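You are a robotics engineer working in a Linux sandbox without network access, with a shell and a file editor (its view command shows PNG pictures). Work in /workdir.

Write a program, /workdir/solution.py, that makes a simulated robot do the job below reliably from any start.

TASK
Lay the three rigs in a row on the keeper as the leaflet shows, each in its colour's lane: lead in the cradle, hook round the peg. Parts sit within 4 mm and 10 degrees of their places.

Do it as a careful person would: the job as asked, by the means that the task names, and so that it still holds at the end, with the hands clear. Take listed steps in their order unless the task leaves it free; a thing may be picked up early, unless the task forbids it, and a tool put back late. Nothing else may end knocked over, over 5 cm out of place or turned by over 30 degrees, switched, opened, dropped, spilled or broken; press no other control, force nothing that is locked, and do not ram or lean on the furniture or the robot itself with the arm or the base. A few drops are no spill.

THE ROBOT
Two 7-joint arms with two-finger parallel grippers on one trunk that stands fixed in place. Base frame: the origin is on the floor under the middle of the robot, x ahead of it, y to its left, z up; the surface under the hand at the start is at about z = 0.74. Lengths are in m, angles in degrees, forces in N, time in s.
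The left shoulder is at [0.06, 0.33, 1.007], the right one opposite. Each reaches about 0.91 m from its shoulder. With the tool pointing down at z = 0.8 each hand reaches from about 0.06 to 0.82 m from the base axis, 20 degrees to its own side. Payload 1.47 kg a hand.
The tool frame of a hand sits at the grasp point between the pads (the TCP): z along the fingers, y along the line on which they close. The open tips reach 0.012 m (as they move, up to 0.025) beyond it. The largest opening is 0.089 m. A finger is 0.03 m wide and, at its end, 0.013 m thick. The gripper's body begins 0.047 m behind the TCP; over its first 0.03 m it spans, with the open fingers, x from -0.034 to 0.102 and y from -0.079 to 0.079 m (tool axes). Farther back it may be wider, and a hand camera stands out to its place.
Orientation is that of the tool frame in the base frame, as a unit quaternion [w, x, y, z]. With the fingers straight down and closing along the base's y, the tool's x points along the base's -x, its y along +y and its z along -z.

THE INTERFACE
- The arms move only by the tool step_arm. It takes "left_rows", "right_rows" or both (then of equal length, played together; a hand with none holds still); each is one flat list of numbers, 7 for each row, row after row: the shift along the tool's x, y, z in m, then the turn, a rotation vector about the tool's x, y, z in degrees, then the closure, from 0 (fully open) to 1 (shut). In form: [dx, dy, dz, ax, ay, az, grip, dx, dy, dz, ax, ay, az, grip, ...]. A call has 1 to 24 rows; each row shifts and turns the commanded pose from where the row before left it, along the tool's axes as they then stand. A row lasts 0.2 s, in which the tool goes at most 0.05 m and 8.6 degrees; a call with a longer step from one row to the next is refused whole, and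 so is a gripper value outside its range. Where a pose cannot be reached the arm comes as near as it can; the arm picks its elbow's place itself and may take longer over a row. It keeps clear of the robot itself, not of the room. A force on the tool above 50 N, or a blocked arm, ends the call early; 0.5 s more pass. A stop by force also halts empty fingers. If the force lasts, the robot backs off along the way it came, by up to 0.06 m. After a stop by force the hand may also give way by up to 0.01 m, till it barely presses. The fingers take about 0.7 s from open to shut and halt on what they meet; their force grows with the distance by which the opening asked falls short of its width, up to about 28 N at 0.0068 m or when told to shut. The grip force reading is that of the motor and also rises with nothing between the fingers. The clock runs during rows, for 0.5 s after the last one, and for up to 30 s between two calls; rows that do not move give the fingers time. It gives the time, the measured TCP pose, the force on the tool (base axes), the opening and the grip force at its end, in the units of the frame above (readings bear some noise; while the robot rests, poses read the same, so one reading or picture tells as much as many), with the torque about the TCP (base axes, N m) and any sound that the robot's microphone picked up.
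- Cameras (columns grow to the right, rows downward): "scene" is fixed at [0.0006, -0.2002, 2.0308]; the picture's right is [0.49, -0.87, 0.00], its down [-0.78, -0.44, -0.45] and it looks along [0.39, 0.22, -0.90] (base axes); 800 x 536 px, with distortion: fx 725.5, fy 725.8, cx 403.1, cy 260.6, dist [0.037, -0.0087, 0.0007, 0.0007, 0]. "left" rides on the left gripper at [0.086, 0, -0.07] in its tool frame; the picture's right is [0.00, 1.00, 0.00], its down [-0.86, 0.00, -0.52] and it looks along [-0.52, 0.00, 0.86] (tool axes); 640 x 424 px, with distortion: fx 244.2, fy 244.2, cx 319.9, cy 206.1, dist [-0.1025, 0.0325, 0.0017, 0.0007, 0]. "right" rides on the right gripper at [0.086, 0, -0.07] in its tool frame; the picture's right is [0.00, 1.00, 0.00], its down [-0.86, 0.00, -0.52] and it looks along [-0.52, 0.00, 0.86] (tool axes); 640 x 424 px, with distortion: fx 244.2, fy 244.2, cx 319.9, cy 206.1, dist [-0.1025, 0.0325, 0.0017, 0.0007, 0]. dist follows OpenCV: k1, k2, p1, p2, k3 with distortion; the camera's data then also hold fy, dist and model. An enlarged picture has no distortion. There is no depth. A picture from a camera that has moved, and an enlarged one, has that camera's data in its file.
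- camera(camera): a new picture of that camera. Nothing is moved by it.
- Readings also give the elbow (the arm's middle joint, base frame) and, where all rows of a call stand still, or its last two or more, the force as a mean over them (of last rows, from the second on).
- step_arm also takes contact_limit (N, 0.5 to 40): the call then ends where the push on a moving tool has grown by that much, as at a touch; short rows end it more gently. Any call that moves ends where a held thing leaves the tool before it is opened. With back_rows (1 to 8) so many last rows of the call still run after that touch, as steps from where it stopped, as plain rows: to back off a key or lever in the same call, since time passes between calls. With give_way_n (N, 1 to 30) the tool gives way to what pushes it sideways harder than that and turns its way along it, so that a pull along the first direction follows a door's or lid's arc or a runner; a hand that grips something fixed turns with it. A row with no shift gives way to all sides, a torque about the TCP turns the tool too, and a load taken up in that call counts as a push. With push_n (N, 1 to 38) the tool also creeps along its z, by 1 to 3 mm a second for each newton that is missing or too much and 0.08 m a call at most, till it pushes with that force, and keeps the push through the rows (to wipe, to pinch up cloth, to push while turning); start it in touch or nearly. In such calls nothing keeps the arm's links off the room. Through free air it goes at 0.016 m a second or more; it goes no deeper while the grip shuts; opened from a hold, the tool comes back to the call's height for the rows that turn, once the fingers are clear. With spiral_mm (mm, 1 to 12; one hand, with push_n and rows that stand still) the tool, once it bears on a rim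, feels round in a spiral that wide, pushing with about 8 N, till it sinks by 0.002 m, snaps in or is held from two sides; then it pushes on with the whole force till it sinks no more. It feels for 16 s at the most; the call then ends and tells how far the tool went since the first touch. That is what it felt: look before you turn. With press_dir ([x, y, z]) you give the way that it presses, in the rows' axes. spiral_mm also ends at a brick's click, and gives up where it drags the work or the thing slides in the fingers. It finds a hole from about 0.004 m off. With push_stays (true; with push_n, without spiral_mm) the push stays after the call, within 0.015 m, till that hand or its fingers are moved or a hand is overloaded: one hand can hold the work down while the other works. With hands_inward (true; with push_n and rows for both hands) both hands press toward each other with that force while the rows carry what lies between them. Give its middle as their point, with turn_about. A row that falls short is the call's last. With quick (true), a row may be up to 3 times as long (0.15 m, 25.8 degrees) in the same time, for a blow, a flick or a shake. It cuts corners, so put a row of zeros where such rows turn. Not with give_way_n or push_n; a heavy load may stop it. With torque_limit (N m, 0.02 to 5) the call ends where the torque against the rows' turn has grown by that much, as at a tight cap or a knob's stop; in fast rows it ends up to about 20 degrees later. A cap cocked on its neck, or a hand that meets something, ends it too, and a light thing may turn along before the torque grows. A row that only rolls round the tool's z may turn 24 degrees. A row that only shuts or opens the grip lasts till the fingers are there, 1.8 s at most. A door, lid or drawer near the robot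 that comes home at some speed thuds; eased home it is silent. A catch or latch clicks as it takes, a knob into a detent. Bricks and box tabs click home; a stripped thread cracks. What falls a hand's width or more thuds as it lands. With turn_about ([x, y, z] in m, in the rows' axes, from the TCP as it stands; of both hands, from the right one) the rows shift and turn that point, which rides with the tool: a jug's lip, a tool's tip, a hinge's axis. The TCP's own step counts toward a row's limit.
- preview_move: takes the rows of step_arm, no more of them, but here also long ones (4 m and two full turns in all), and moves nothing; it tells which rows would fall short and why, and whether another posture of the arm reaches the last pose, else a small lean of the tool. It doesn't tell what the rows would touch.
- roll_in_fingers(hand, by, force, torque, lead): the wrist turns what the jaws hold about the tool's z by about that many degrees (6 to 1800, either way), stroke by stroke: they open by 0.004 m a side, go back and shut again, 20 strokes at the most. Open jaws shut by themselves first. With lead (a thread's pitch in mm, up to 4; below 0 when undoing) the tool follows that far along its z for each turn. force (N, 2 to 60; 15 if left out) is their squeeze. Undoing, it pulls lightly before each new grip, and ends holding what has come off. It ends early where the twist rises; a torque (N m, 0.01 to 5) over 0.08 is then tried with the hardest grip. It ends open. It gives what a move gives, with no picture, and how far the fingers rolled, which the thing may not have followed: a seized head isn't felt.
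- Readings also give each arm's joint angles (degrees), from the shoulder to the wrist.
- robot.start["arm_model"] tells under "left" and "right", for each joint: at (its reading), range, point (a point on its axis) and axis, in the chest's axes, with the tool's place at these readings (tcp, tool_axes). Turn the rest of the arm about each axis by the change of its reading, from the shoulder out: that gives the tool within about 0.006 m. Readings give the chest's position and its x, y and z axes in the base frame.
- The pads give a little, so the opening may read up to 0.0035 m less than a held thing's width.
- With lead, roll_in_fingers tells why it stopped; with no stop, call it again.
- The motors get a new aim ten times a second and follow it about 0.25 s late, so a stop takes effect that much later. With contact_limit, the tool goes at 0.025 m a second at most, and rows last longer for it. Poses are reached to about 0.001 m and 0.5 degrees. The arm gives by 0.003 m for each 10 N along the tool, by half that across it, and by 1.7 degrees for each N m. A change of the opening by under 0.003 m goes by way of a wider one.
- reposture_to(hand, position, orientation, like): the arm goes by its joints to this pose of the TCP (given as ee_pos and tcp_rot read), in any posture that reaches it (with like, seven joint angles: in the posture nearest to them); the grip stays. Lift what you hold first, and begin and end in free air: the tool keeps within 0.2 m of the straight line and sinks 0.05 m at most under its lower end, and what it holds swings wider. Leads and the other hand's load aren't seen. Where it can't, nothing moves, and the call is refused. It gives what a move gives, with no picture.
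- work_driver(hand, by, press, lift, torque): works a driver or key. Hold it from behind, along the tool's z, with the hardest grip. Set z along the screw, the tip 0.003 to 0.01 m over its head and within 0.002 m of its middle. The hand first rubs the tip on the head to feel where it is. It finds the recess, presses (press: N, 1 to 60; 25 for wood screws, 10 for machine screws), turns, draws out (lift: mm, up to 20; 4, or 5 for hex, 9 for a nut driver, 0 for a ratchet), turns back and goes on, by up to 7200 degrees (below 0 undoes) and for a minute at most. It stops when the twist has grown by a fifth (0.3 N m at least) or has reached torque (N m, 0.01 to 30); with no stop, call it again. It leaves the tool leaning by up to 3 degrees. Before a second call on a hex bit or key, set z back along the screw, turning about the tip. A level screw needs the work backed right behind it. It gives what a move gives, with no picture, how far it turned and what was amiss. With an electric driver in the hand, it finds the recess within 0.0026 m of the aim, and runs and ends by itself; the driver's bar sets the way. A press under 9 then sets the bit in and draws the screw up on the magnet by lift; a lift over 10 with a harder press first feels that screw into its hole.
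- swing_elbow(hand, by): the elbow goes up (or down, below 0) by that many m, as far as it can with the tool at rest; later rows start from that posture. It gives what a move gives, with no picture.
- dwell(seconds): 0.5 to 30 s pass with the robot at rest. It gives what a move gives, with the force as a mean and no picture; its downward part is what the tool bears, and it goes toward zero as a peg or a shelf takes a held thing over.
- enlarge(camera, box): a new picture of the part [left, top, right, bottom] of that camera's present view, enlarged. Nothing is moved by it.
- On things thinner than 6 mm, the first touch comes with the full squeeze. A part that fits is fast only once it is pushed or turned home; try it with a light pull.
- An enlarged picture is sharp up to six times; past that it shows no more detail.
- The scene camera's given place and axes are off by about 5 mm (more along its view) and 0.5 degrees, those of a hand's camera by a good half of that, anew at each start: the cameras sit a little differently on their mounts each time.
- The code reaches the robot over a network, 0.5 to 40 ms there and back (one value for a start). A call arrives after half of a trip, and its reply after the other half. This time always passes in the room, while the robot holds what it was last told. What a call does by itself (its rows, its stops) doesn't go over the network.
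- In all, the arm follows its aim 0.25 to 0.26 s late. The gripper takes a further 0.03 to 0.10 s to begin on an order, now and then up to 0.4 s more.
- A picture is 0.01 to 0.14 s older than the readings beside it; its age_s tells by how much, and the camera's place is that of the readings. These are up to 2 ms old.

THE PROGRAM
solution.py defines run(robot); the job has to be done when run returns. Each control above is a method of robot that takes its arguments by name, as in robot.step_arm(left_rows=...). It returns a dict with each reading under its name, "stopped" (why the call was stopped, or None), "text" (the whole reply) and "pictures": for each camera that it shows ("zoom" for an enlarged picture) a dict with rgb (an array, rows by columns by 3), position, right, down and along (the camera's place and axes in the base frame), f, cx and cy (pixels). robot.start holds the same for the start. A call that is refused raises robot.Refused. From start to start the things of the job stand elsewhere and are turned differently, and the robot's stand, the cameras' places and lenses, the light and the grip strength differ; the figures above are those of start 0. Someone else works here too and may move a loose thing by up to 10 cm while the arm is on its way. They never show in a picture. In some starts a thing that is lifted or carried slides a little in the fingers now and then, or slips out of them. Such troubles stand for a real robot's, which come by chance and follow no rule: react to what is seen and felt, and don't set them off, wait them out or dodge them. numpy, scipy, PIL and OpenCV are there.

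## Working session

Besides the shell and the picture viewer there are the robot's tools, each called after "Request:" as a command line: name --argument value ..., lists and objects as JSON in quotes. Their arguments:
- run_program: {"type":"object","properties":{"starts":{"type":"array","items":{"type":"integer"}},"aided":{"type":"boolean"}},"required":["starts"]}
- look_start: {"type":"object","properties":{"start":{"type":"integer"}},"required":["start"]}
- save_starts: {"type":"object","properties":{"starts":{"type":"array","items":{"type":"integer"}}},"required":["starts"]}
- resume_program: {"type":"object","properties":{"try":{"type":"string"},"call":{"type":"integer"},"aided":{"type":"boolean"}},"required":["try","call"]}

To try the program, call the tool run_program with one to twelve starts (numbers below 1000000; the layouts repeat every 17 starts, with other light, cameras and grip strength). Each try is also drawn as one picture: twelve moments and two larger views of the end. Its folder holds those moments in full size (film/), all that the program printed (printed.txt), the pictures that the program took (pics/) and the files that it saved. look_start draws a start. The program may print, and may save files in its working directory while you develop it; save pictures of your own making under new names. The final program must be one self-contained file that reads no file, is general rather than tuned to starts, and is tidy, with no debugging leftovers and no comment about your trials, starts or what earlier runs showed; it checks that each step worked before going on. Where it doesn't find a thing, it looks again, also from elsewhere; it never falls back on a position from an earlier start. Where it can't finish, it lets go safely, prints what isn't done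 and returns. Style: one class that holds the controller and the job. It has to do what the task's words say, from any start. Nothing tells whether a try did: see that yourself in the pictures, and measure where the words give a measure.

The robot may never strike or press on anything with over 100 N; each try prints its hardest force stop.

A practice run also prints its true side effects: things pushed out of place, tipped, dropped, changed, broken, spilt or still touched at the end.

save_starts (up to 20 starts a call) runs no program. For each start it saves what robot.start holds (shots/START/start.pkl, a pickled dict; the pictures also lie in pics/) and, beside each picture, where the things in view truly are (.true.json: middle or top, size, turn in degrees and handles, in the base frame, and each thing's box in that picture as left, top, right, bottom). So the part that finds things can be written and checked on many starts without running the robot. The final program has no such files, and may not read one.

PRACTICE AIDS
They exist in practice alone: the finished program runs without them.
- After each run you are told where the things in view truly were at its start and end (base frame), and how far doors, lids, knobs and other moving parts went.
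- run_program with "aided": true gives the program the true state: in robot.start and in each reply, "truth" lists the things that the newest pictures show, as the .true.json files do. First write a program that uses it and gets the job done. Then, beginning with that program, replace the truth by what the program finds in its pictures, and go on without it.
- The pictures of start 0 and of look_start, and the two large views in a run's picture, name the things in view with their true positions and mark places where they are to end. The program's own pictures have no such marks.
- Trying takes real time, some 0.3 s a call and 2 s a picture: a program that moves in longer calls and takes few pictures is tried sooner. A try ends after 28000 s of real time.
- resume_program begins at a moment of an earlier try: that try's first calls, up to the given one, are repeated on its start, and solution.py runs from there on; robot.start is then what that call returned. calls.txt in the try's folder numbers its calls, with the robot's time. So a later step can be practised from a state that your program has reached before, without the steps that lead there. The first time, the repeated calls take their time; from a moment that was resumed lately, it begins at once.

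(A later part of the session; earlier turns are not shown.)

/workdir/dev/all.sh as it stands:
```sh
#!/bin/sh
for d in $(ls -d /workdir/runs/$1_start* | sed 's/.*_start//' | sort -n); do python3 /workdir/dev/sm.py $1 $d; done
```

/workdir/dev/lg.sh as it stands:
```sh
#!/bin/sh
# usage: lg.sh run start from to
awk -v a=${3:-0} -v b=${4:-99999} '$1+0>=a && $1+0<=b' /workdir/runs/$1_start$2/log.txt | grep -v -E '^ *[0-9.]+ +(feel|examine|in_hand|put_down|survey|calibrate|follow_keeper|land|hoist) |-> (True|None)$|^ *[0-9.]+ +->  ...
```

Request:
run_program --starts '[100,101,102,103,104,105,106,107,108,109,110,111]' --aided true

```text
start 100: the program ran to its end; ended at 1307 s after 884 calls; force stops 0; side effects: none; picture: runs/034_start100/film.png
truly, at the start (base frame, m): red beaded hook middle [0.676, 0.145, 0.745], turned -180.0 degrees; red lead weight middle [0.651, 0.019, 0.757], turned -20.0 degrees; yellow beaded hook middle [0.31, 0.218, 0.745], turned 73.0 degrees; yellow lead weight middle [0.345, 0.064, 0.749], turned -163.0 degrees; blue beaded hook middle [0.427, 0.276, 0.75], turned -58.0 degrees; blue lead weight middle [0.342, 0.144, 0.748], turned 92.0 degrees; blue rig braid middle [0.416, 0.162, 0.75]; yellow rig braid middle [0.347, 0.149, 0.741]; rig parts board middle [0.505, 0.115, 0.747], turned -85.0 degrees; rig keeper middle [0.46, -0.28, 0.753], turned -90.0 degrees; red rig braid middle [0.601, 0.088, 0.75]
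truly, at the end (base frame, m): red beaded hook middle [0.407, -0.164, 0.759], turned -91.0 degrees; red lead weight middle [0.398, -0.398, 0.76], turned -88.0 degrees; yellow beaded hook middle [0.462, -0.164, 0.759], turned -90.0 degrees; yellow lead weight middle [0.453, -0.397, 0.76], turned -91.0 degrees; blue beaded hook middle [0.517, -0.165, 0.759], turned -91.0 degrees; blue lead weight middle [0.509, -0.397, 0.76], turned -90.0 degrees
t 1306.7 pics 139 {'red': ['hook', 'lead'], 'yellow': ['hook', 'lead'], 'blue': ['hook', 'lead']}

start 101: the program ran to its end; ended at 804 s after 600 calls; force stops 0; side effects: none; picture: runs/034_start101/film.png
truly, at the start (base frame, m): red beaded hook middle [0.381, 0.148, 0.754], turned 153.0 degrees; red lead weight middle [0.448, 0.037, 0.757], turned -93.0 degrees; yellow beaded hook middle [0.398, 0.21, 0.75], turned 120.0 degrees; yellow lead weight middle [0.503, 0.062, 0.753], turned -27.0 degrees; blue beaded hook middle [0.261, 0.09, 0.754], turned 121.0 degrees; blue lead weight middle [0.31, -0.012, 0.757], turned 156.0 degrees; rig parts board middle [0.351, 0.023, 0.747], turned -91.0 degrees; red rig braid middle [0.396, 0.094, 0.75]; blue rig braid middle [0.314, 0.066, 0.75]; yellow rig braid middle [0.428, 0.154, 0.748]; rig leaflet middle [0.731, -0.232, 0.873], turned -99.0 degrees; rig keeper middle [0.36, -0.33, 0.753], turned -90.0 degrees
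truly, at the end (base frame, m): red beaded hook middle [0.308, -0.215, 0.759], turned -91.0 degrees; red lead weight middle [0.299, -0.446, 0.76], turned -90.0 degrees; yellow beaded hook middle [0.363, -0.214, 0.759], turned -91.0 degrees; yellow lead weight middle [0.353, -0.447, 0.76], turned -90.0 degrees; blue beaded hook middle [0.418, -0.215, 0.759], turned -89.0 degrees; blue lead weight middle [0.409, -0.446, 0.76], turned -90.0 degrees
t 803.8 pics 104 {'red': ['hook', 'lead'], 'yellow': ['hook', 'lead'], 'blue': ['hook', 'lead']}

start 102: the program ran to its end; ended at 809 s after 593 calls; force stops 0; side effects: none; picture: runs/034_start102/film.png
truly, at the start (base frame, m): red beaded hook middle [0.518, 0.141, 0.754], turned 152.0 degrees; red lead weight middle [0.601, 0.083, 0.757], turned 146.0 degrees; yellow beaded hook middle [0.383, 0.306, 0.745], turned 51.0 degrees; yellow lead weight middle [0.532, 0.302, 0.748], turned 0.0 degrees; blue beaded hook middle [0.408, 0.132, 0.754], turned 141.0 degrees; blue lead weight middle [0.456, 0.037, 0.757], turned 64.0 degrees; yellow rig braid middle [0.471, 0.315, 0.741]; rig keeper middle [0.51, -0.28, 0.753], turned -90.0 degrees; blue rig braid middle [0.45, 0.097, 0.75]; red rig braid middle [0.557, 0.109, 0.75]; rig parts board middle [0.52, 0.075, 0.747], turned -90.0 degrees; rig leaflet middle [0.801, -0.089, 0.873], turned -85.0 degrees
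truly, at the end (base frame, m): red beaded hook middle [0.457, -0.164, 0.759], turned -91.0 degrees; red lead weight middle [0.448, -0.398, 0.76], turned -90.0 degrees; yellow beaded hook middle [0.513, -0.164, 0.759], turned -90.0 degrees; yellow lead weight middle [0.503, -0.396, 0.76], turned -91.0 degrees; blue beaded hook middle [0.568, -0.165, 0.759], turned -90.0 degrees; blue lead weight middle [0.559, -0.396, 0.76], turned -90.0 degrees
t 809.2 pics 102 {'red': ['hook', 'lead'], 'yellow': ['hook', 'lead'], 'blue': ['hook', 'lead']}

start 103: the program ran to its end; ended at 836 s after 593 calls; force stops 0; side effects: none; picture: runs/034_start103/film.png
truly, at the start (base frame, m): red beaded hook middle [0.484, 0.247, 0.745], turned -12.0 degrees; red lead weight middle [0.713, 0.177, 0.748], turned -44.0 degrees; yellow beaded hook middle [0.352, 0.096, 0.755], turned -16.0 degrees; yellow lead weight middle [0.558, 0.215, 0.749], turned 16.0 degrees; blue beaded hook middle [0.5, -0.087, 0.754], turned 24.0 degrees; blue lead weight middle [0.362, -0.012, 0.748], turned -128.0 degrees; yellow rig braid middle [0.46, 0.15, 0.749]; rig keeper middle [0.51, -0.33, 0.753], turned -90.0 degrees; blue rig braid middle [0.461, -0.032, 0.75]; red rig braid middle [0.608, 0.215, 0.742]; rig parts board middle [0.52, 0.025, 0.747], turned -90.0 degrees; rig leaflet middle [0.795, -0.262, 0.873], turned -85.0 degrees
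truly, at the end (base frame, m): red beaded hook middle [0.457, -0.214, 0.759], turned -90.0 degrees; red lead weight middle [0.448, -0.447, 0.76], turned -90.0 degrees; yellow beaded hook middle [0.512, -0.215, 0.759], turned -90.0 degrees; yellow lead weight middle [0.503, -0.447, 0.76], turned -91.0 degrees; blue beaded hook middle [0.567, -0.214, 0.759], turned -90.0 degrees; blue lead weight middle [0.559, -0.447, 0.76], turned -90.0 degrees
t 836.4 pics 104 {'red': ['hook', 'lead'], 'yellow': ['hook', 'lead'], 'blue': ['hook', 'lead']}

start 104: the program ran to its end; ended at 1450 s after 1038 calls; force stops 0; side effects: none; picture: runs/034_start104/film.png
truly, at the start (base frame, m): red beaded hook middle [0.513, -0.115, 0.751], turned 146.0 degrees; red lead weight middle [0.558, 0.07, 0.748], turned -164.0 degrees; yellow beaded hook middle [0.35, 0.03, 0.754], turned -2.0 degrees; yellow lead weight middle [0.357, -0.115, 0.757], turned 31.0 degrees; blue beaded hook middle [0.562, 0.144, 0.745], turned 179.0 degrees; blue lead weight middle [0.525, -0.027, 0.748], turned 74.0 degrees; rig keeper middle [0.36, -0.38, 0.753], turned -90.0 degrees; yellow rig braid middle [0.36, -0.059, 0.75]; rig leaflet middle [0.719, -0.201, 0.873], turned -90.0 degrees; blue rig braid middle [0.52, 0.052, 0.743]; red rig braid middle [0.526, -0.002, 0.747]; rig parts board middle [0.372, 0.002, 0.747], turned -93.0 degrees
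truly, at the end (base frame, m): red beaded hook middle [0.308, -0.264, 0.759], turned -89.0 degrees; red lead weight middle [0.298, -0.498, 0.76], turned -90.0 degrees; yellow beaded hook middle [0.363, -0.265, 0.759], turned -90.0 degrees; yellow lead weight middle [0.353, -0.496, 0.76], turned -90.0 degrees; blue beaded hook middle [0.417, -0.265, 0.759], turned -91.0 degrees; blue lead weight middle [0.409, -0.497, 0.76], turned -90.0 degrees
t 1450.3 pics 171 {'red': ['hook', 'lead'], 'yellow': ['hook', 'lead'], 'blue': ['hook', 'lead']}

start 105: the program ran to its end; ended at 1296 s after 891 calls; force stops 0; side effects: none; picture: runs/034_start105/film.png
truly, at the start (base frame, m): red beaded hook middle [0.622, 0.248, 0.753], turned -145.0 degrees; red lead weight middle [0.668, 0.096, 0.748], turned -60.0 degrees; yellow beaded hook middle [0.328, 0.077, 0.745], turned -132.0 degrees; yellow lead weight middle [0.467, 0.038, 0.757], turned 24.0 degrees; blue beaded hook middle [0.392, 0.073, 0.754], turned -169.0 degrees; blue lead weight middle [0.407, 0.037, 0.758], turned 93.0 degrees; rig keeper middle [0.46, -0.28, 0.753], turned -90.0 degrees; blue rig braid middle [0.421, 0.071, 0.751]; yellow rig braid middle [0.375, 0.064, 0.748]; rig parts board middle [0.506, 0.083, 0.747], turned -95.0 degrees; red rig braid middle [0.628, 0.176, 0.75]; rig leaflet middle [0.834, -0.081, 0.873], turned -96.0 degrees
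truly, at the end (base frame, m): red beaded hook middle [0.407, -0.164, 0.759], turned -89.0 degrees; red lead weight middle [0.398, -0.398, 0.76], turned -89.0 degrees; yellow beaded hook middle [0.462, -0.164, 0.759], turned -91.0 degrees; yellow lead weight middle [0.453, -0.397, 0.76], turned -93.0 degrees; blue beaded hook middle [0.517, -0.165, 0.761], turned -91.0 degrees; blue lead weight middle [0.508, -0.397, 0.76], turned -88.0 degrees
t 1296.0 pics 137 {'red': ['hook', 'lead'], 'yellow': ['hook', 'lead'], 'blue': ['hook', 'lead']}

start 106: the program ran to its end; ended at 1440 s after 1030 calls; force stops 0; side effects: none; picture: runs/034_start106/film.png
truly, at the start (base frame, m): red beaded hook middle [0.52, 0.117, 0.749], turned -33.0 degrees; red lead weight middle [0.555, -0.035, 0.748], turned 16.0 degrees; yellow beaded hook middle [0.214, 0.14, 0.749], turned 173.0 degrees; yellow lead weight middle [0.349, 0.251, 0.748], turned -8.0 degrees; blue beaded hook middle [0.303, 0.164, 0.754], turned -93.0 degrees; blue lead weight middle [0.354, 0.071, 0.758], turned -131.0 degrees; rig keeper middle [0.36, -0.28, 0.753], turned -90.0 degrees; red rig braid middle [0.505, 0.031, 0.749]; blue rig braid middle [0.352, 0.1, 0.75]; rig parts board middle [0.37, 0.075, 0.747], turned -90.0 degrees; rig leaflet middle [0.735, -0.094, 0.873], turned -95.0 degrees; yellow rig braid middle [0.255, 0.203, 0.747]
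truly, at the end (base frame, m): red beaded hook middle [0.307, -0.164, 0.759], turned -92.0 degrees; red lead weight middle [0.299, -0.397, 0.76], turned -90.0 degrees; yellow beaded hook middle [0.363, -0.164, 0.759], turned -92.0 degrees; yellow lead weight middle [0.353, -0.397, 0.76], turned -89.0 degrees; blue beaded hook middle [0.418, -0.164, 0.759], turned -89.0 degrees; blue lead weight middle [0.408, -0.398, 0.76], turned -91.0 degrees
t 1439.7 pics 161 {'red': ['hook', 'lead'], 'yellow': ['hook', 'lead'], 'blue': ['hook', 'lead']}

start 107: the program ran to its end; ended at 763 s after 568 calls; force stops 0; side effects: none; picture: runs/034_start107/film.png
truly, at the start (base frame, m): red beaded hook middle [0.378, 0.147, 0.754], turned 139.0 degrees; red lead weight middle [0.451, 0.034, 0.757], turned 177.0 degrees; yellow beaded hook middle [0.349, 0.243, 0.745], turned 1.0 degrees; yellow lead weight middle [0.526, 0.133, 0.748], turned -119.0 degrees; blue beaded hook middle [0.287, 0.153, 0.754], turned 73.0 degrees; blue lead weight middle [0.354, 0.017, 0.758], turned 129.0 degrees; red rig braid middle [0.409, 0.095, 0.75]; rig leaflet middle [0.722, -0.116, 0.873], turned -98.0 degrees; rig parts board middle [0.339, 0.065, 0.747], turned -89.0 degrees; blue rig braid middle [0.334, 0.088, 0.75]; yellow rig braid middle [0.466, 0.207, 0.743]; rig keeper middle [0.36, -0.33, 0.753], turned -90.0 degrees
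truly, at the end (base frame, m): red beaded hook middle [0.307, -0.214, 0.759], turned -88.0 degrees; red lead weight middle [0.298, -0.448, 0.76], turned -90.0 degrees; yellow beaded hook middle [0.362, -0.214, 0.759], turned -88.0 degrees; yellow lead weight middle [0.353, -0.447, 0.76], turned -88.0 degrees; blue beaded hook middle [0.418, -0.214, 0.759], turned -90.0 degrees; blue lead weight middle [0.408, -0.446, 0.76], turned -90.0 degrees
t 763.2 pics 97 {'red': ['hook', 'lead'], 'yellow': ['hook', 'lead'], 'blue': ['hook', 'lead']}

start 108: the program ran to its end; ended at 838 s after 614 calls; force stops 0; side effects: none; picture: runs/034_start108/film.png
truly, at the start (base frame, m): red beaded hook middle [0.6, 0.013, 0.745], turned 134.0 degrees; red lead weight middle [0.559, 0.136, 0.748], turned 29.0 degrees; yellow beaded hook middle [0.269, 0.207, 0.756], turned -86.0 degrees; yellow lead weight middle [0.285, 0.093, 0.758], turned 11.0 degrees; blue beaded hook middle [0.385, 0.104, 0.754], turned 151.0 degrees; blue lead weight middle [0.306, 0.041, 0.757], turned -64.0 degrees; blue rig braid middle [0.36, 0.078, 0.75]; rig parts board middle [0.357, 0.096, 0.747], turned -93.0 degrees; red rig braid middle [0.566, 0.075, 0.743]; yellow rig braid middle [0.273, 0.109, 0.75]; rig keeper middle [0.36, -0.28, 0.753], turned -90.0 degrees; rig leaflet middle [0.747, -0.111, 0.873], turned -95.0 degrees
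truly, at the end (base frame, m): red beaded hook middle [0.307, -0.164, 0.759], turned -91.0 degrees; red lead weight middle [0.299, -0.397, 0.76], turned -90.0 degrees; yellow beaded hook middle [0.362, -0.164, 0.759], turned -91.0 degrees; yellow lead weight middle [0.353, -0.397, 0.76], turned -92.0 degrees; blue beaded hook middle [0.418, -0.164, 0.759], turned -90.0 degrees; blue lead weight middle [0.409, -0.397, 0.76], turned -90.0 degrees
t 837.6 pics 109 {'red': ['hook', 'lead'], 'yellow': ['hook', 'lead'], 'blue': ['hook', 'lead']}

start 109: the program ran to its end; ended at 953 s after 707 calls; force stops 0; side effects: none; picture: runs/034_start109/film.png
truly, at the start (base frame, m): red beaded hook middle [0.541, 0.171, 0.754], turned -140.0 degrees; red lead weight middle [0.596, 0.085, 0.757], turned -20.0 degrees; yellow beaded hook middle [0.342, 0.203, 0.745], turned 134.0 degrees; yellow lead weight middle [0.439, 0.095, 0.757], turned -145.0 degrees; blue beaded hook middle [0.464, 0.178, 0.754], turned -36.0 degrees; blue lead weight middle [0.46, 0.04, 0.757], turned -151.0 degrees; rig keeper middle [0.51, -0.28, 0.753], turned -90.0 degrees; yellow rig braid middle [0.385, 0.159, 0.745]; blue rig braid middle [0.51, 0.097, 0.75]; rig parts board middle [0.539, 0.097, 0.747], turned -91.0 degrees; red rig braid middle [0.558, 0.11, 0.75]
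truly, at the end (base frame, m): red beaded hook middle [0.457, -0.164, 0.759], turned -92.0 degrees; red lead weight middle [0.448, -0.397, 0.76], turned -90.0 degrees; yellow beaded hook middle [0.512, -0.164, 0.759], turned -90.0 degrees; yellow lead weight middle [0.504, -0.398, 0.76], turned -89.0 degrees; blue beaded hook middle [0.567, -0.164, 0.759], turned -88.0 degrees; blue lead weight middle [0.559, -0.397, 0.76], turned -91.0 degrees
t 953.0 pics 121 {'red': ['hook', 'lead'], 'yellow': ['hook', 'lead'], 'blue': ['hook', 'lead']}

start 110: the program ran to its end; ended at 1119 s after 790 calls; force stops 0; side effects: none; picture: runs/034_start110/film.png
truly, at the start (base frame, m): red beaded hook middle [0.467, 0.138, 0.754], turned 157.0 degrees; red lead weight middle [0.547, 0.087, 0.757], turned -61.0 degrees; yellow beaded hook middle [0.632, 0.215, 0.745], turned 125.0 degrees; yellow lead weight middle [0.479, 0.2, 0.757], turned -168.0 degrees; blue beaded hook middle [0.385, 0.203, 0.754], turned 77.0 degrees; blue lead weight middle [0.449, 0.069, 0.757], turned 4.0 degrees; red rig braid middle [0.501, 0.112, 0.75]; rig parts board middle [0.47, 0.101, 0.747], turned -83.0 degrees; blue rig braid middle [0.423, 0.15, 0.75]; rig keeper middle [0.46, -0.28, 0.753], turned -90.0 degrees; rig leaflet middle [0.842, -0.146, 0.873], turned -96.0 degrees; yellow rig braid middle [0.565, 0.216, 0.748]
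truly, at the end (base frame, m): red beaded hook middle [0.408, -0.164, 0.759], turned -90.0 degrees; red lead weight middle [0.398, -0.397, 0.76], turned -90.0 degrees; yellow beaded hook middle [0.462, -0.164, 0.759], turned -90.0 degrees; yellow lead weight middle [0.454, -0.397, 0.76], turned -90.0 degrees; blue beaded hook middle [0.517, -0.163, 0.759], turned -88.0 degrees; blue lead weight middle [0.508, -0.395, 0.761], turned -88.0 degrees
t 1119.4 pics 126 {'red': ['hook', 'lead'], 'yellow': ['hook', 'lead'], 'blue': ['hook', 'lead']}

start 111: the program ran to its end; ended at 869 s after 627 calls; force stops 0; side effects: none; picture: runs/034_start111/film.png
truly, at the start (base frame, m): red beaded hook middle [0.527, 0.146, 0.754], turned 140.0 degrees; red lead weight middle [0.601, 0.033, 0.757], turned 166.0 degrees; yellow beaded hook middle [0.413, 0.154, 0.745], turned -108.0 degrees; yellow lead weight middle [0.395, 0.012, 0.748], turned 139.0 degrees; blue beaded hook middle [0.57, 0.263, 0.745], turned -77.0 degrees; blue lead weight middle [0.607, 0.132, 0.757], turned 180.0 degrees; yellow rig braid middle [0.423, 0.062, 0.745]; rig keeper middle [0.51, -0.33, 0.753], turned -90.0 degrees; rig parts board middle [0.579, 0.045, 0.747], turned -94.0 degrees; blue rig braid middle [0.574, 0.149, 0.75]; red rig braid middle [0.558, 0.092, 0.75]
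truly, at the end (base frame, m): red beaded hook middle [0.457, -0.214, 0.759], turned -90.0 degrees; red lead weight middle [0.448, -0.448, 0.76], turned -89.0 degrees; yellow beaded hook middle [0.512, -0.214, 0.759], turned -89.0 degrees; yellow lead weight middle [0.503, -0.447, 0.76], turned -90.0 degrees; blue beaded hook middle [0.567, -0.214, 0.759], turned -90.0 degrees; blue lead weight middle [0.558, -0.447, 0.76], turned -90.0 degrees
t 868.5 pics 106 {'red': ['hook', 'lead'], 'yellow': ['hook', 'lead'], 'blue': ['hook', 'lead']}
```

```bash
cd /workdir; dev/all.sh 034
```

```text
100: cal-right |26 survey:r |38 fetch:rh cal-left aside LEFT |115 fetch:rh |184 lead:r ring60/t120 shift |223 fetch:rh |279 lead:r ring0/t180 ok[92 t180] |330 hook:r ok[89 t0] ok[92 t180] |382 survey:y |397 fetch:yh |466 lead:y ring-60/t60 shift |505 fetch:yh |574 lead:y ring-60/t60 shift |619 fetch:yh |675 lead:y ring0/t0 ok[89 t0] |721 hook:y ok[90 t0] ok[89 t0] |779 survey:b |795 fetch:bh FOUL(v86) drag MISS(v86) |819 fetch:bh FOUL(v88) drag MISS(v88) |845 fetch:bh FOUL(v90) |902 lead:b FOUL(v93) |909 survey:b |918 fetch:bl |968 lead:b ring-60/t60 shift |1012 fetch:bh |1100 lead:b ring0/t0 ok[90 t0] |1147 hook:b roll_over |1169 hook:b roll_over |1190 hook:b ok[89 t0] ok[90 t0] ok[92 t180] ok[89 t0] ok[89 t0] ok[90 t0] ok[90 t0] ok[89 t0] END 1298
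101: cal-right |27 survey:r |40 fetch:rh SIDE(v11) shift |72 survey:r |83 fetch:rh |144 lead:r ring0/t0 ok[90 t0] |192 hook:r ok[89 t0] ok[90 t0] |241 survey:y |257 fetch:yh |322 lead:y ring0/t0 ok[90 t0] |372 hook:y ok[89 t0] ok[90 t0] |427 survey:b |441 fetch:bh |502 lead:b shift SLIP |534 survey:b |544 lead:b ring-60/t120 shift |584 fetch:bh |638 lead:b ring0/t180 ok[90 t180] |686 hook:b ok[91 t2] ok[90 t180] ok[90 t0] ok[89 t0] ok[90 t0] ok[89 t0] ok[90 t180] ok[91 t2] END 796
102: cal-right |25 survey:r |39 fetch:rh |101 lead:r ring60/t60 shift |141 fetch:rh |197 lead:r ring0/t0 ok[90 t0] |247 hook:r ok[89 t0] ok[90 t0] |297 survey:y |311 fetch:yh |374 lead:y ring-60/t60 shift |411 fetch:yh |465 lead:y ring0/t0 ok[89 t0] |512 hook:y ok[90 t0] ok[89 t0] |569 survey:b |584 fetch:bh |644 lead:b ring0/t180 ok[90 t174] |689 hook:b ok[90 t0] ok[90 t180] ok[90 t0] ok[89 t0] ok[89 t0] ok[90 t0] ok[90 t180] ok[90 t0] END 801
103: cal-right |26 survey:r |39 fetch:rh |98 lead:r ring0/t0 ok[90 t0] |148 hook:r ok[90 t0] ok[90 t0] |199 survey:y |214 fetch:yh SIDE(v33) shift SLIP |240 survey:y |249 fetch:yh |308 lead:y ring-60/t60 shift |348 fetch:yh |403 lead:y ring0/t0 ok[90 t0] |454 hook:y |488 hook:y roll_over |505 hook:y roll_over |526 hook:y ok[90 t0] ok[89 t0] |576 survey:b |592 fetch:bh |666 lead:b ring0/t180 ok[90 t180] |712 hook:b ok[90 t0] ok[90 t180] ok[90 t0] ok[90 t0] ok[89 t0] ok[90 t0] ok[90 t180] ok[90 t0] END 828
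104: cal-right |27 survey:r |41 fetch:rh |105 lead:r ring-60/t60 shift |144 fetch:rh |199 lead:r ring60/t120 shift |235 fetch:rh |288 lead:r ring0/t180 ok[90 t180] |339 hook:r ok[91 t0] ok[90 t180] |393 survey:y |409 fetch:yh |469 lead:y ring-60/t120 shift |508 fetch:yh |560 lead:y ring0/t180 BAD(v76)[89 t168] |633 nudge:yl ok[90 t180] ring0/t180 |650 hook:y ok[90 t0] ok[90 t180] |705 survey:b |722 fetch:bh |789 lead:b ring-60/t120 shift |833 fetch:bh |886 lead:b ring0/t176 SLIP shift |925 survey:b |934 lead:b ring60/t120 shift |974 fetch:bh |1028 lead:b SLIP shift |1060 survey:b |1068 lead:b ring-60/t120 shift |1122 fetch:bh |1190 lead:b ring-60/t120 shift |1236 fetch:bh |1289 lead:b ring0/t180 ok[90 t180] |1336 hook:b ok[89 t0] ok[90 t180] ok[90 t180] ok[91 t0] ok[90 t180] ok[90 t0] ok[90 t180] ok[89 t0] END 1442
105: cal-right |25 survey:r |39 fetch:rh cal-left drag MISS(v13) |82 fetch:rh drag SHORT12 MISS(v15) |105 fetch:rh MISS(v17) |127 fetch:rh aside LEFT |192 fetch:rh |261 lead:r ring60/t60 shift |301 fetch:rh |357 lead:r ring0/t0 ok[91 t0] |412 hook:r roll_over |433 hook:r roll_over |454 hook:r ok[91 t0] ok[91 t0] |506 survey:y ON:54hook draw_back shift |552 fetch:bh aside |607 survey:y |614 fetch:yh FOUL(v62) SIDE(v62) shift |645 fetch:yh FOUL(v64) |702 lead:y FOUL(v67) |707 survey:y |718 fetch:yl |770 lead:y ring0/t178 ok[90 t180] |825 hook:y |861 hook:y roll_over |879 hook:y roll_over |900 hook:y ok[89 t0] ok[87 t180] |952 survey:b |968 fetch:bh |1026 lead:b ring60/t120 shift |1069 fetch:bh |1124 lead:b ring0/t180 ok[92 t180] |1172 hook:b ok[89 t12] ok[92 t180] ok[91 t0] ok[91 t0] ok[87 t180] ok[89 t0] ok[92 t180] ok[89 t12] END 1290
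106: cal-right |27 survey:r |42 fetch:rh SIDE(v11) shift |74 fetch:rh |133 lead:r ring-60/t120 shift |175 fetch:rh |236 lead:r shift SLIP |264 survey:r |272 lead:r ring-60/t60 shift |325 fetch:rh |389 lead:r ring0/t0 ok[90 t0] |436 hook:r ok[88 t0] ok[90 t0] |486 survey:y |500 fetch:yh |567 lead:y ring-60/t120 shift |610 fetch:yh |667 lead:y shift SLIP |698 survey:y |707 lead:y ring60/t120 shift |752 fetch:yh |808 lead:y ring0/t180 ok[91 t180] |857 hook:y ok[88 t0] ok[91 t180] |915 survey:b |930 fetch:bh |988 lead:b ring-60/t60 shift |1027 fetch:bh |1084 lead:b ring-60/t120 shift |1123 fetch:bh |1178 lead:b ring60/t120 shift |1216 fetch:bh |1270 lead:b ring0/t180 ok[89 t180] |1316 hook:b ok[91 t0] ok[89 t180] ok[90 t0] ok[88 t0] ok[91 t180] ok[88 t0] ok[89 t180] ok[91 t0] END 1432
107: cal-right |27 survey:r |40 fetch:rh |103 lead:r ring0/t180 ok[90 t180] |150 hook:r ok[92 t0] ok[90 t180] |201 survey:y |216 fetch:yh SIDE(v33) shift |246 fetch:yh SIDE(v35) shift |272 fetch:yh |326 lead:y ring0/t0 ok[92 t0] |373 hook:y ok[91 t0] ok[92 t0] |429 survey:b |444 fetch:bh |508 lead:b ring60/t60 shift |550 fetch:bh |604 lead:b ring0/t0 ok[91 t0] |649 hook:b ok[90 t0] ok[90 t0] ok[90 t180] ok[92 t0] ok[92 t0] ok[92 t0] ok[90 t0] ok[90 t0] END 756
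108: cal-right |27 survey:r |42 fetch:rh |106 lead:r ring0/t180 ok[90 t180] |156 hook:r ok[89 t0] ok[90 t180] |216 survey:y |232 fetch:yh |294 lead:y ring60/t60 shift |340 fetch:yh |396 lead:y ring0/t0 ok[88 t0] |444 hook:y BAD(v63)[80 t21] |526 nudge:yh STOP:the arm was blocked (f BAD(v72)[86 t14] |574 nudge:yh ok[89 t0] |590 survey:b |603 fetch:bh |668 lead:b ring0/t0 ok[90 t0] |716 hook:b ok[90 t0] ok[90 t0] ok[90 t180] ok[89 t0] ok[88 t0] ok[89 t0] ok[90 t0] ok[90 t0] END 830
109: cal-right |25 survey:r |38 fetch:rh |98 lead:r ring0/t0 ok[90 t0] |148 hook:r ok[88 t0] ok[90 t0] |199 survey:y |214 fetch:yh |277 lead:y ring-60/t60 shift |316 fetch:yh |376 lead:y ring0/t0 ok[91 t0] |423 hook:y ok[90 t0] ok[91 t0] |482 survey:b |497 fetch:bh |555 lead:b ring-60/t60 shift |594 fetch:bh |647 lead:b ring-60/t60 shift |686 fetch:bh |740 lead:b ring0/t0 BAD(v98)[90 t13] |814 nudge:bl ok[90 t0] ring0/t0 |834 hook:b ok[92 t0] ok[89 t0] ok[90 t0] ok[88 t0] ok[91 t0] ok[90 t0] ok[89 t0] ok[92 t0] END 945
110: cal-right |27 survey:r |41 fetch:rh |107 lead:r ring0/t0 ok[90 t0] |158 hook:r ok[90 t0] ok[90 t0] |212 survey:y |228 fetch:yh cal-left aside LEFT |298 fetch:yh |362 lead:y ring-60/t60 shift |404 fetch:yh |460 lead:y ring0/t0 ok[90 t0] |508 hook:y ok[90 t0] ok[90 t0] |568 survey:b |584 fetch:bh SIDE(v68) shift |614 fetch:bh |674 lead:b ring-60/t60 shift |713 fetch:bh |766 lead:b ring-60/t120 shift |806 fetch:bh |861 lead:b ring60/t120 shift |897 fetch:bh |955 lead:b ring0/t180 ok[92 t175] |1000 hook:b ok[92 t0] ok[92 t175] ok[90 t0] ok[90 t0] ok[90 t0] ok[90 t0] ok[92 t175] ok[92 t0] END 1113
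111: cal-right |25 survey:r |39 fetch:rh |99 lead:r ring0/t179 ok[91 t180] |147 hook:r ok[90 t0] ok[91 t180] |201 survey:y |216 fetch:yh |275 lead:y ring0/t180 ok[90 t180] |322 hook:y ok[91 t0] ok[90 t180] |377 survey:b |392 fetch:bh cal-left aside LEFT |456 fetch:bh |522 lead:b ring60/t120 shift |561 fetch:bh |616 lead:b ring-60/t120 shift |653 fetch:bh |706 lead:b ring0/t180 ok[90 t180] |753 hook:b ok[90 t0] ok[90 t180] ok[91 t180] ok[90 t0] ok[90 t180] ok[91 t0] ok[90 t180] ok[90 t0] END 860
```

```bash
cd /workdir; W=190 dev/lg.sh 034 105 1172 1222; echo; W=190 dev/lg.sh 034 108 444 592 | grep -v "keeper\|-> \.$"
```

```text
1182 fit [119, 120] blue hook [.6010 -.1721 .7455 48.1 6.9 51.0] m0.54 w0.32 TRUE [ .6009 -.171 .745 ] 40 t14
1182 fit [119, 120] blue hook [.6015 -.1721 .7464 40.4 -2.6 17.4] m0.15 w0.95 TRUE [ .6009 -.171 .745 ] 40 t14
1182 pick right blue hook [.6015 -.1721 .7464 40.4 -2.6 17.4] .002
1190 -> [.0002 .0000 .0019 0.0 -1.2 10.2] None
1204 set_in blue hook [.0002 .0000 .0019 0.0 -1.2 10.2]
1206 fit [121] blue hook [.5108 -.1745 .7835 89.8 7.1 -9.5] m0.55 w0.93 TRUE [ .5107 -.175 .781 ] 89 t9
1210 fol touch [.5084 -.1785 .7707 90.0 5.8 3.4] off [-0. -0.6 10.1] F [0.1, 0.6, 0.6] w .0141 J3 -5.2 cr .000
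1214 check blue hook
1217 fol None [.4761 -.2046 .8199 89.8 0.3 0.2] off [-2.4 2.1 1.3] F [-0.1, 0.7, 0.1] w .0882 J3 -4.4 cr .022
1218 fit [122, 123] blue hook [.5083 -.1775 .7598 88.9 -0.3 -8.8] m0.23 w0.91 TRUE [ .5078 -.177 .761 ] 89 t12
1218 check blue lead
1220 fol None [.4768 -.2070 .8821 89.8 0.3 0.2] off [ 0.3 -2.5 -1.9] F [0.7, 0.0, -1.1] w .0882 J3 -4.3 cr .035

444 fit [51, 52] yellow lead [.3542 -.3996 .7600 268.0 -0.7 -2.7] m0.20 w1.00 TRUE [ .353 -.398 0.76 ] 88 t0
444 seat_hook yellow
453 fit [53, 54] yellow hook [.4823 -.1919 .7486 36.7 -19.4 63.0] m0.36 w0.20 TRUE [ .4822 -.1931 .745 ] 25 t14
453 fit [53, 54] yellow hook [.4828 -.1927 .7465 24.9 -0.9 14.8] m0.14 w1.00 TRUE [ .4822 -.1931 .745 ] 25 t14
453 pick right yellow hook [.4828 -.1927 .7465 24.9 -0.9 14.8] .002
462 -> [-.0006 .0000 .0023 0.0 -0.4 7.5] None
478 set_in yellow hook [-.0006 .0000 .0023 0.0 -0.4 7.5]
481 fit [55] yellow hook [.3561 -.1760 .7806 91.3 3.7 3.3] m0.76 w0.93 TRUE [ .3549 -.1762 0.78 ] 90 t7
484 fol touch [.3549 -.1749 .7692 88.3 8.9 -6.6] off [0.2 0. 8.8] F [0.6, -0.1, 0.1] w .0141 J3 32.4 cr .006
487 check yellow hook
492 fit [56, 57] yellow hook [.3547 -.1761 .7601 85.9 0.2 -7.3] m0.70 w0.28 TRUE [ .3544 -.1765 .761 ] 80 t21
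492 fit [56, 57] yellow hook [.3546 -.1769 .7595 79.3 -14.1 19.7] m0.18 w0.77 TRUE [ .3544 -.1765 .761 ] 80 t21
492 fit [56, 57] yellow hook [.3546 -.1769 .7596 79.3 -14.2 19.9] m0.18 w0.73 TRUE [ .3544 -.1765 .761 ] 80 t21
498 fol None [.3523 -.2778 .9696 90.2 -25.9 -0.1] off [-1.7 -0.1 1.3] F [0.3, -0.3, -0.3] w .089 J3 -15.4 cr .080
500 fol None [.3542 -.2447 .9688 90.3 -25.8 -0.1] off [ 1.8 0.8 -0.9] F [0.1, 0.2, 0.1] w .089 J3 -11.6 cr .083
506 fit [59, 60] yellow hook [.3545 -.1758 .7611 90.6 -0.7 -11.1] m0.95 w0.51 TRUE [ .3544 -.1765 .761 ] 80 t21
506 fit [59, 60] yellow hook [.3544 -.1763 .7609 79.5 -15.4 16.9] m0.17 w0.84 TRUE [ .3544 -.1765 .761 ] 80 t21
511 fol None [.3534 -.2773 .9684 90.2 -25.9 -0.1] off [-0.6 0.4 0.1] F [-0.2, 0.1, -0.5] w .089 J3 -16.2 cr .083
514 fol None [.3527 -.2462 .9674 90.2 -25.7 -0.2] off [-0.9 -0.8 -1. ] F [-0.1, 0.7, 0.3] w .089 J3 -12.6 cr .086
520 fit [62, 63] yellow hook [.3546 -.1766 .7594 83.2 -3.2 0.8] m0.40 w0.36 TRUE [ .3544 -.1765 .761 ] 80 t21
520 fit [62, 63] yellow hook [.3546 -.1767 .7596 79.4 -13.8 20.4] m0.18 w0.84 TRUE [ .3544 -.1765 .761 ] 80 t21
524 fol None [.3541 -.2774 .9670 90.3 -25.9 -0.1] off [ 0.1 0.3 -1.3] F [-1.1, -0.2, -1.0] w .089 J3 -14.3 cr .076
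525 -> False
525 -> False
525 -> False
525 nudge yellow hook
527 fol None [.3540 -.2460 .9674 90.3 -25.7 -0.2] off [-0. -0.1 0.5] F [-0.2, 0.5, -0.1] w .089 J3 -10.7 cr .079
530 rub right hook [.3546 -.1767 .7596 79.4 -13.8 20.4] [-.0024 .0027 -0. ] 89.84168823312199
534 fol touch [.3534 -.1775 .7682 89.8 -0.1 0.4] off [-1.7 -0.1 5.6] F [-0.3, 0.1, 0.5] w 0.0 J3 17.8 cr .020
538 check yellow hook
542 fit [65, 66] yellow hook [.3543 -.1758 .7598 86.4 -9.4 12.1] m0.18 w0.91 TRUE [ .3532 -.1755 .761 ] 86 t14
545 fol None [.3227 -.2068 .9689 89.8 -0.2 0.1] off [-2. -0.4 0.6] F [-0.4, -0.4, 0.2] w .0889 J3 10.9 cr .062
546 fol None [.3551 -.2756 .9666 90.0 -25.6 0.2] off [ 1.1 2.1 -1.7] F [-0.9, -0.7, 0.6] w .0889 J3 -17.1 cr .088
550 fol the arm was blocked (f [.3562 -.2666 .9689 89.9 -25.9 -0.2] off [ 1.3 -19.7 2.6] F [0.2, 0.0, -0.1] w .0889 J3 -13.0 cr .077
556 fit [68, 69] yellow hook [.3539 -.1754 .7605 86.4 -10.8 12.2] m0.16 w0.95 TRUE [ .3532 -.1755 .761 ] 86 t14
560 fol None [.3531 -.2767 .9694 89.6 -26.0 0.3] off [-1. 0.9 1.1] F [-0.8, 0.0, 0.7] w .0889 J3 -16.7 cr .085
562 fol None [.3529 -.2457 .9702 89.9 -25.8 0.2] off [-0.1 -0.6 0.6] F [0.5, 0.0, 0.0] w .0889 J3 -13.1 cr .088
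568 fit [71, 72] yellow hook [.3542 -.1758 .7594 86.7 -8.7 5.1] m0.18 w0.91 TRUE [ .3532 -.1755 .761 ] 86 t14
572 fol None [.3537 -.2796 .9670 89.7 -25.9 0.7] off [-0.3 -1.9 -1.3] F [-1.0, 1.0, 0.8] w .0889 J3 -14.7 cr .076
573 -> False
573 -> False
573 nudge yellow hook
575 fol None [.3525 -.2448 .9671 89.7 -25.8 0.7] off [-1.2 0.6 -0.1] F [-0.3, 0.7, 0.9] w .0889 J3 -9.7 cr .076
578 rub right hook [.3542 -.1758 .7594 86.7 -8.7 5.1] [-.0004 .0008 -0. ] 89.84168823312199
581 fol touch [.3548 -.1756 .7673 89.8 0.1 -0.2] off [0.6 0.3 4.9] F [-0.3, -0.3, 0.1] w .0002 J3 18.0 cr .019
585 check yellow hook
590 fit [74, 75] yellow hook [.3540 -.1760 .7584 89.2 -0.2 -3.2] m0.17 w0.91 TRUE [ .3526 -.176 .759 ] 89 t0
```

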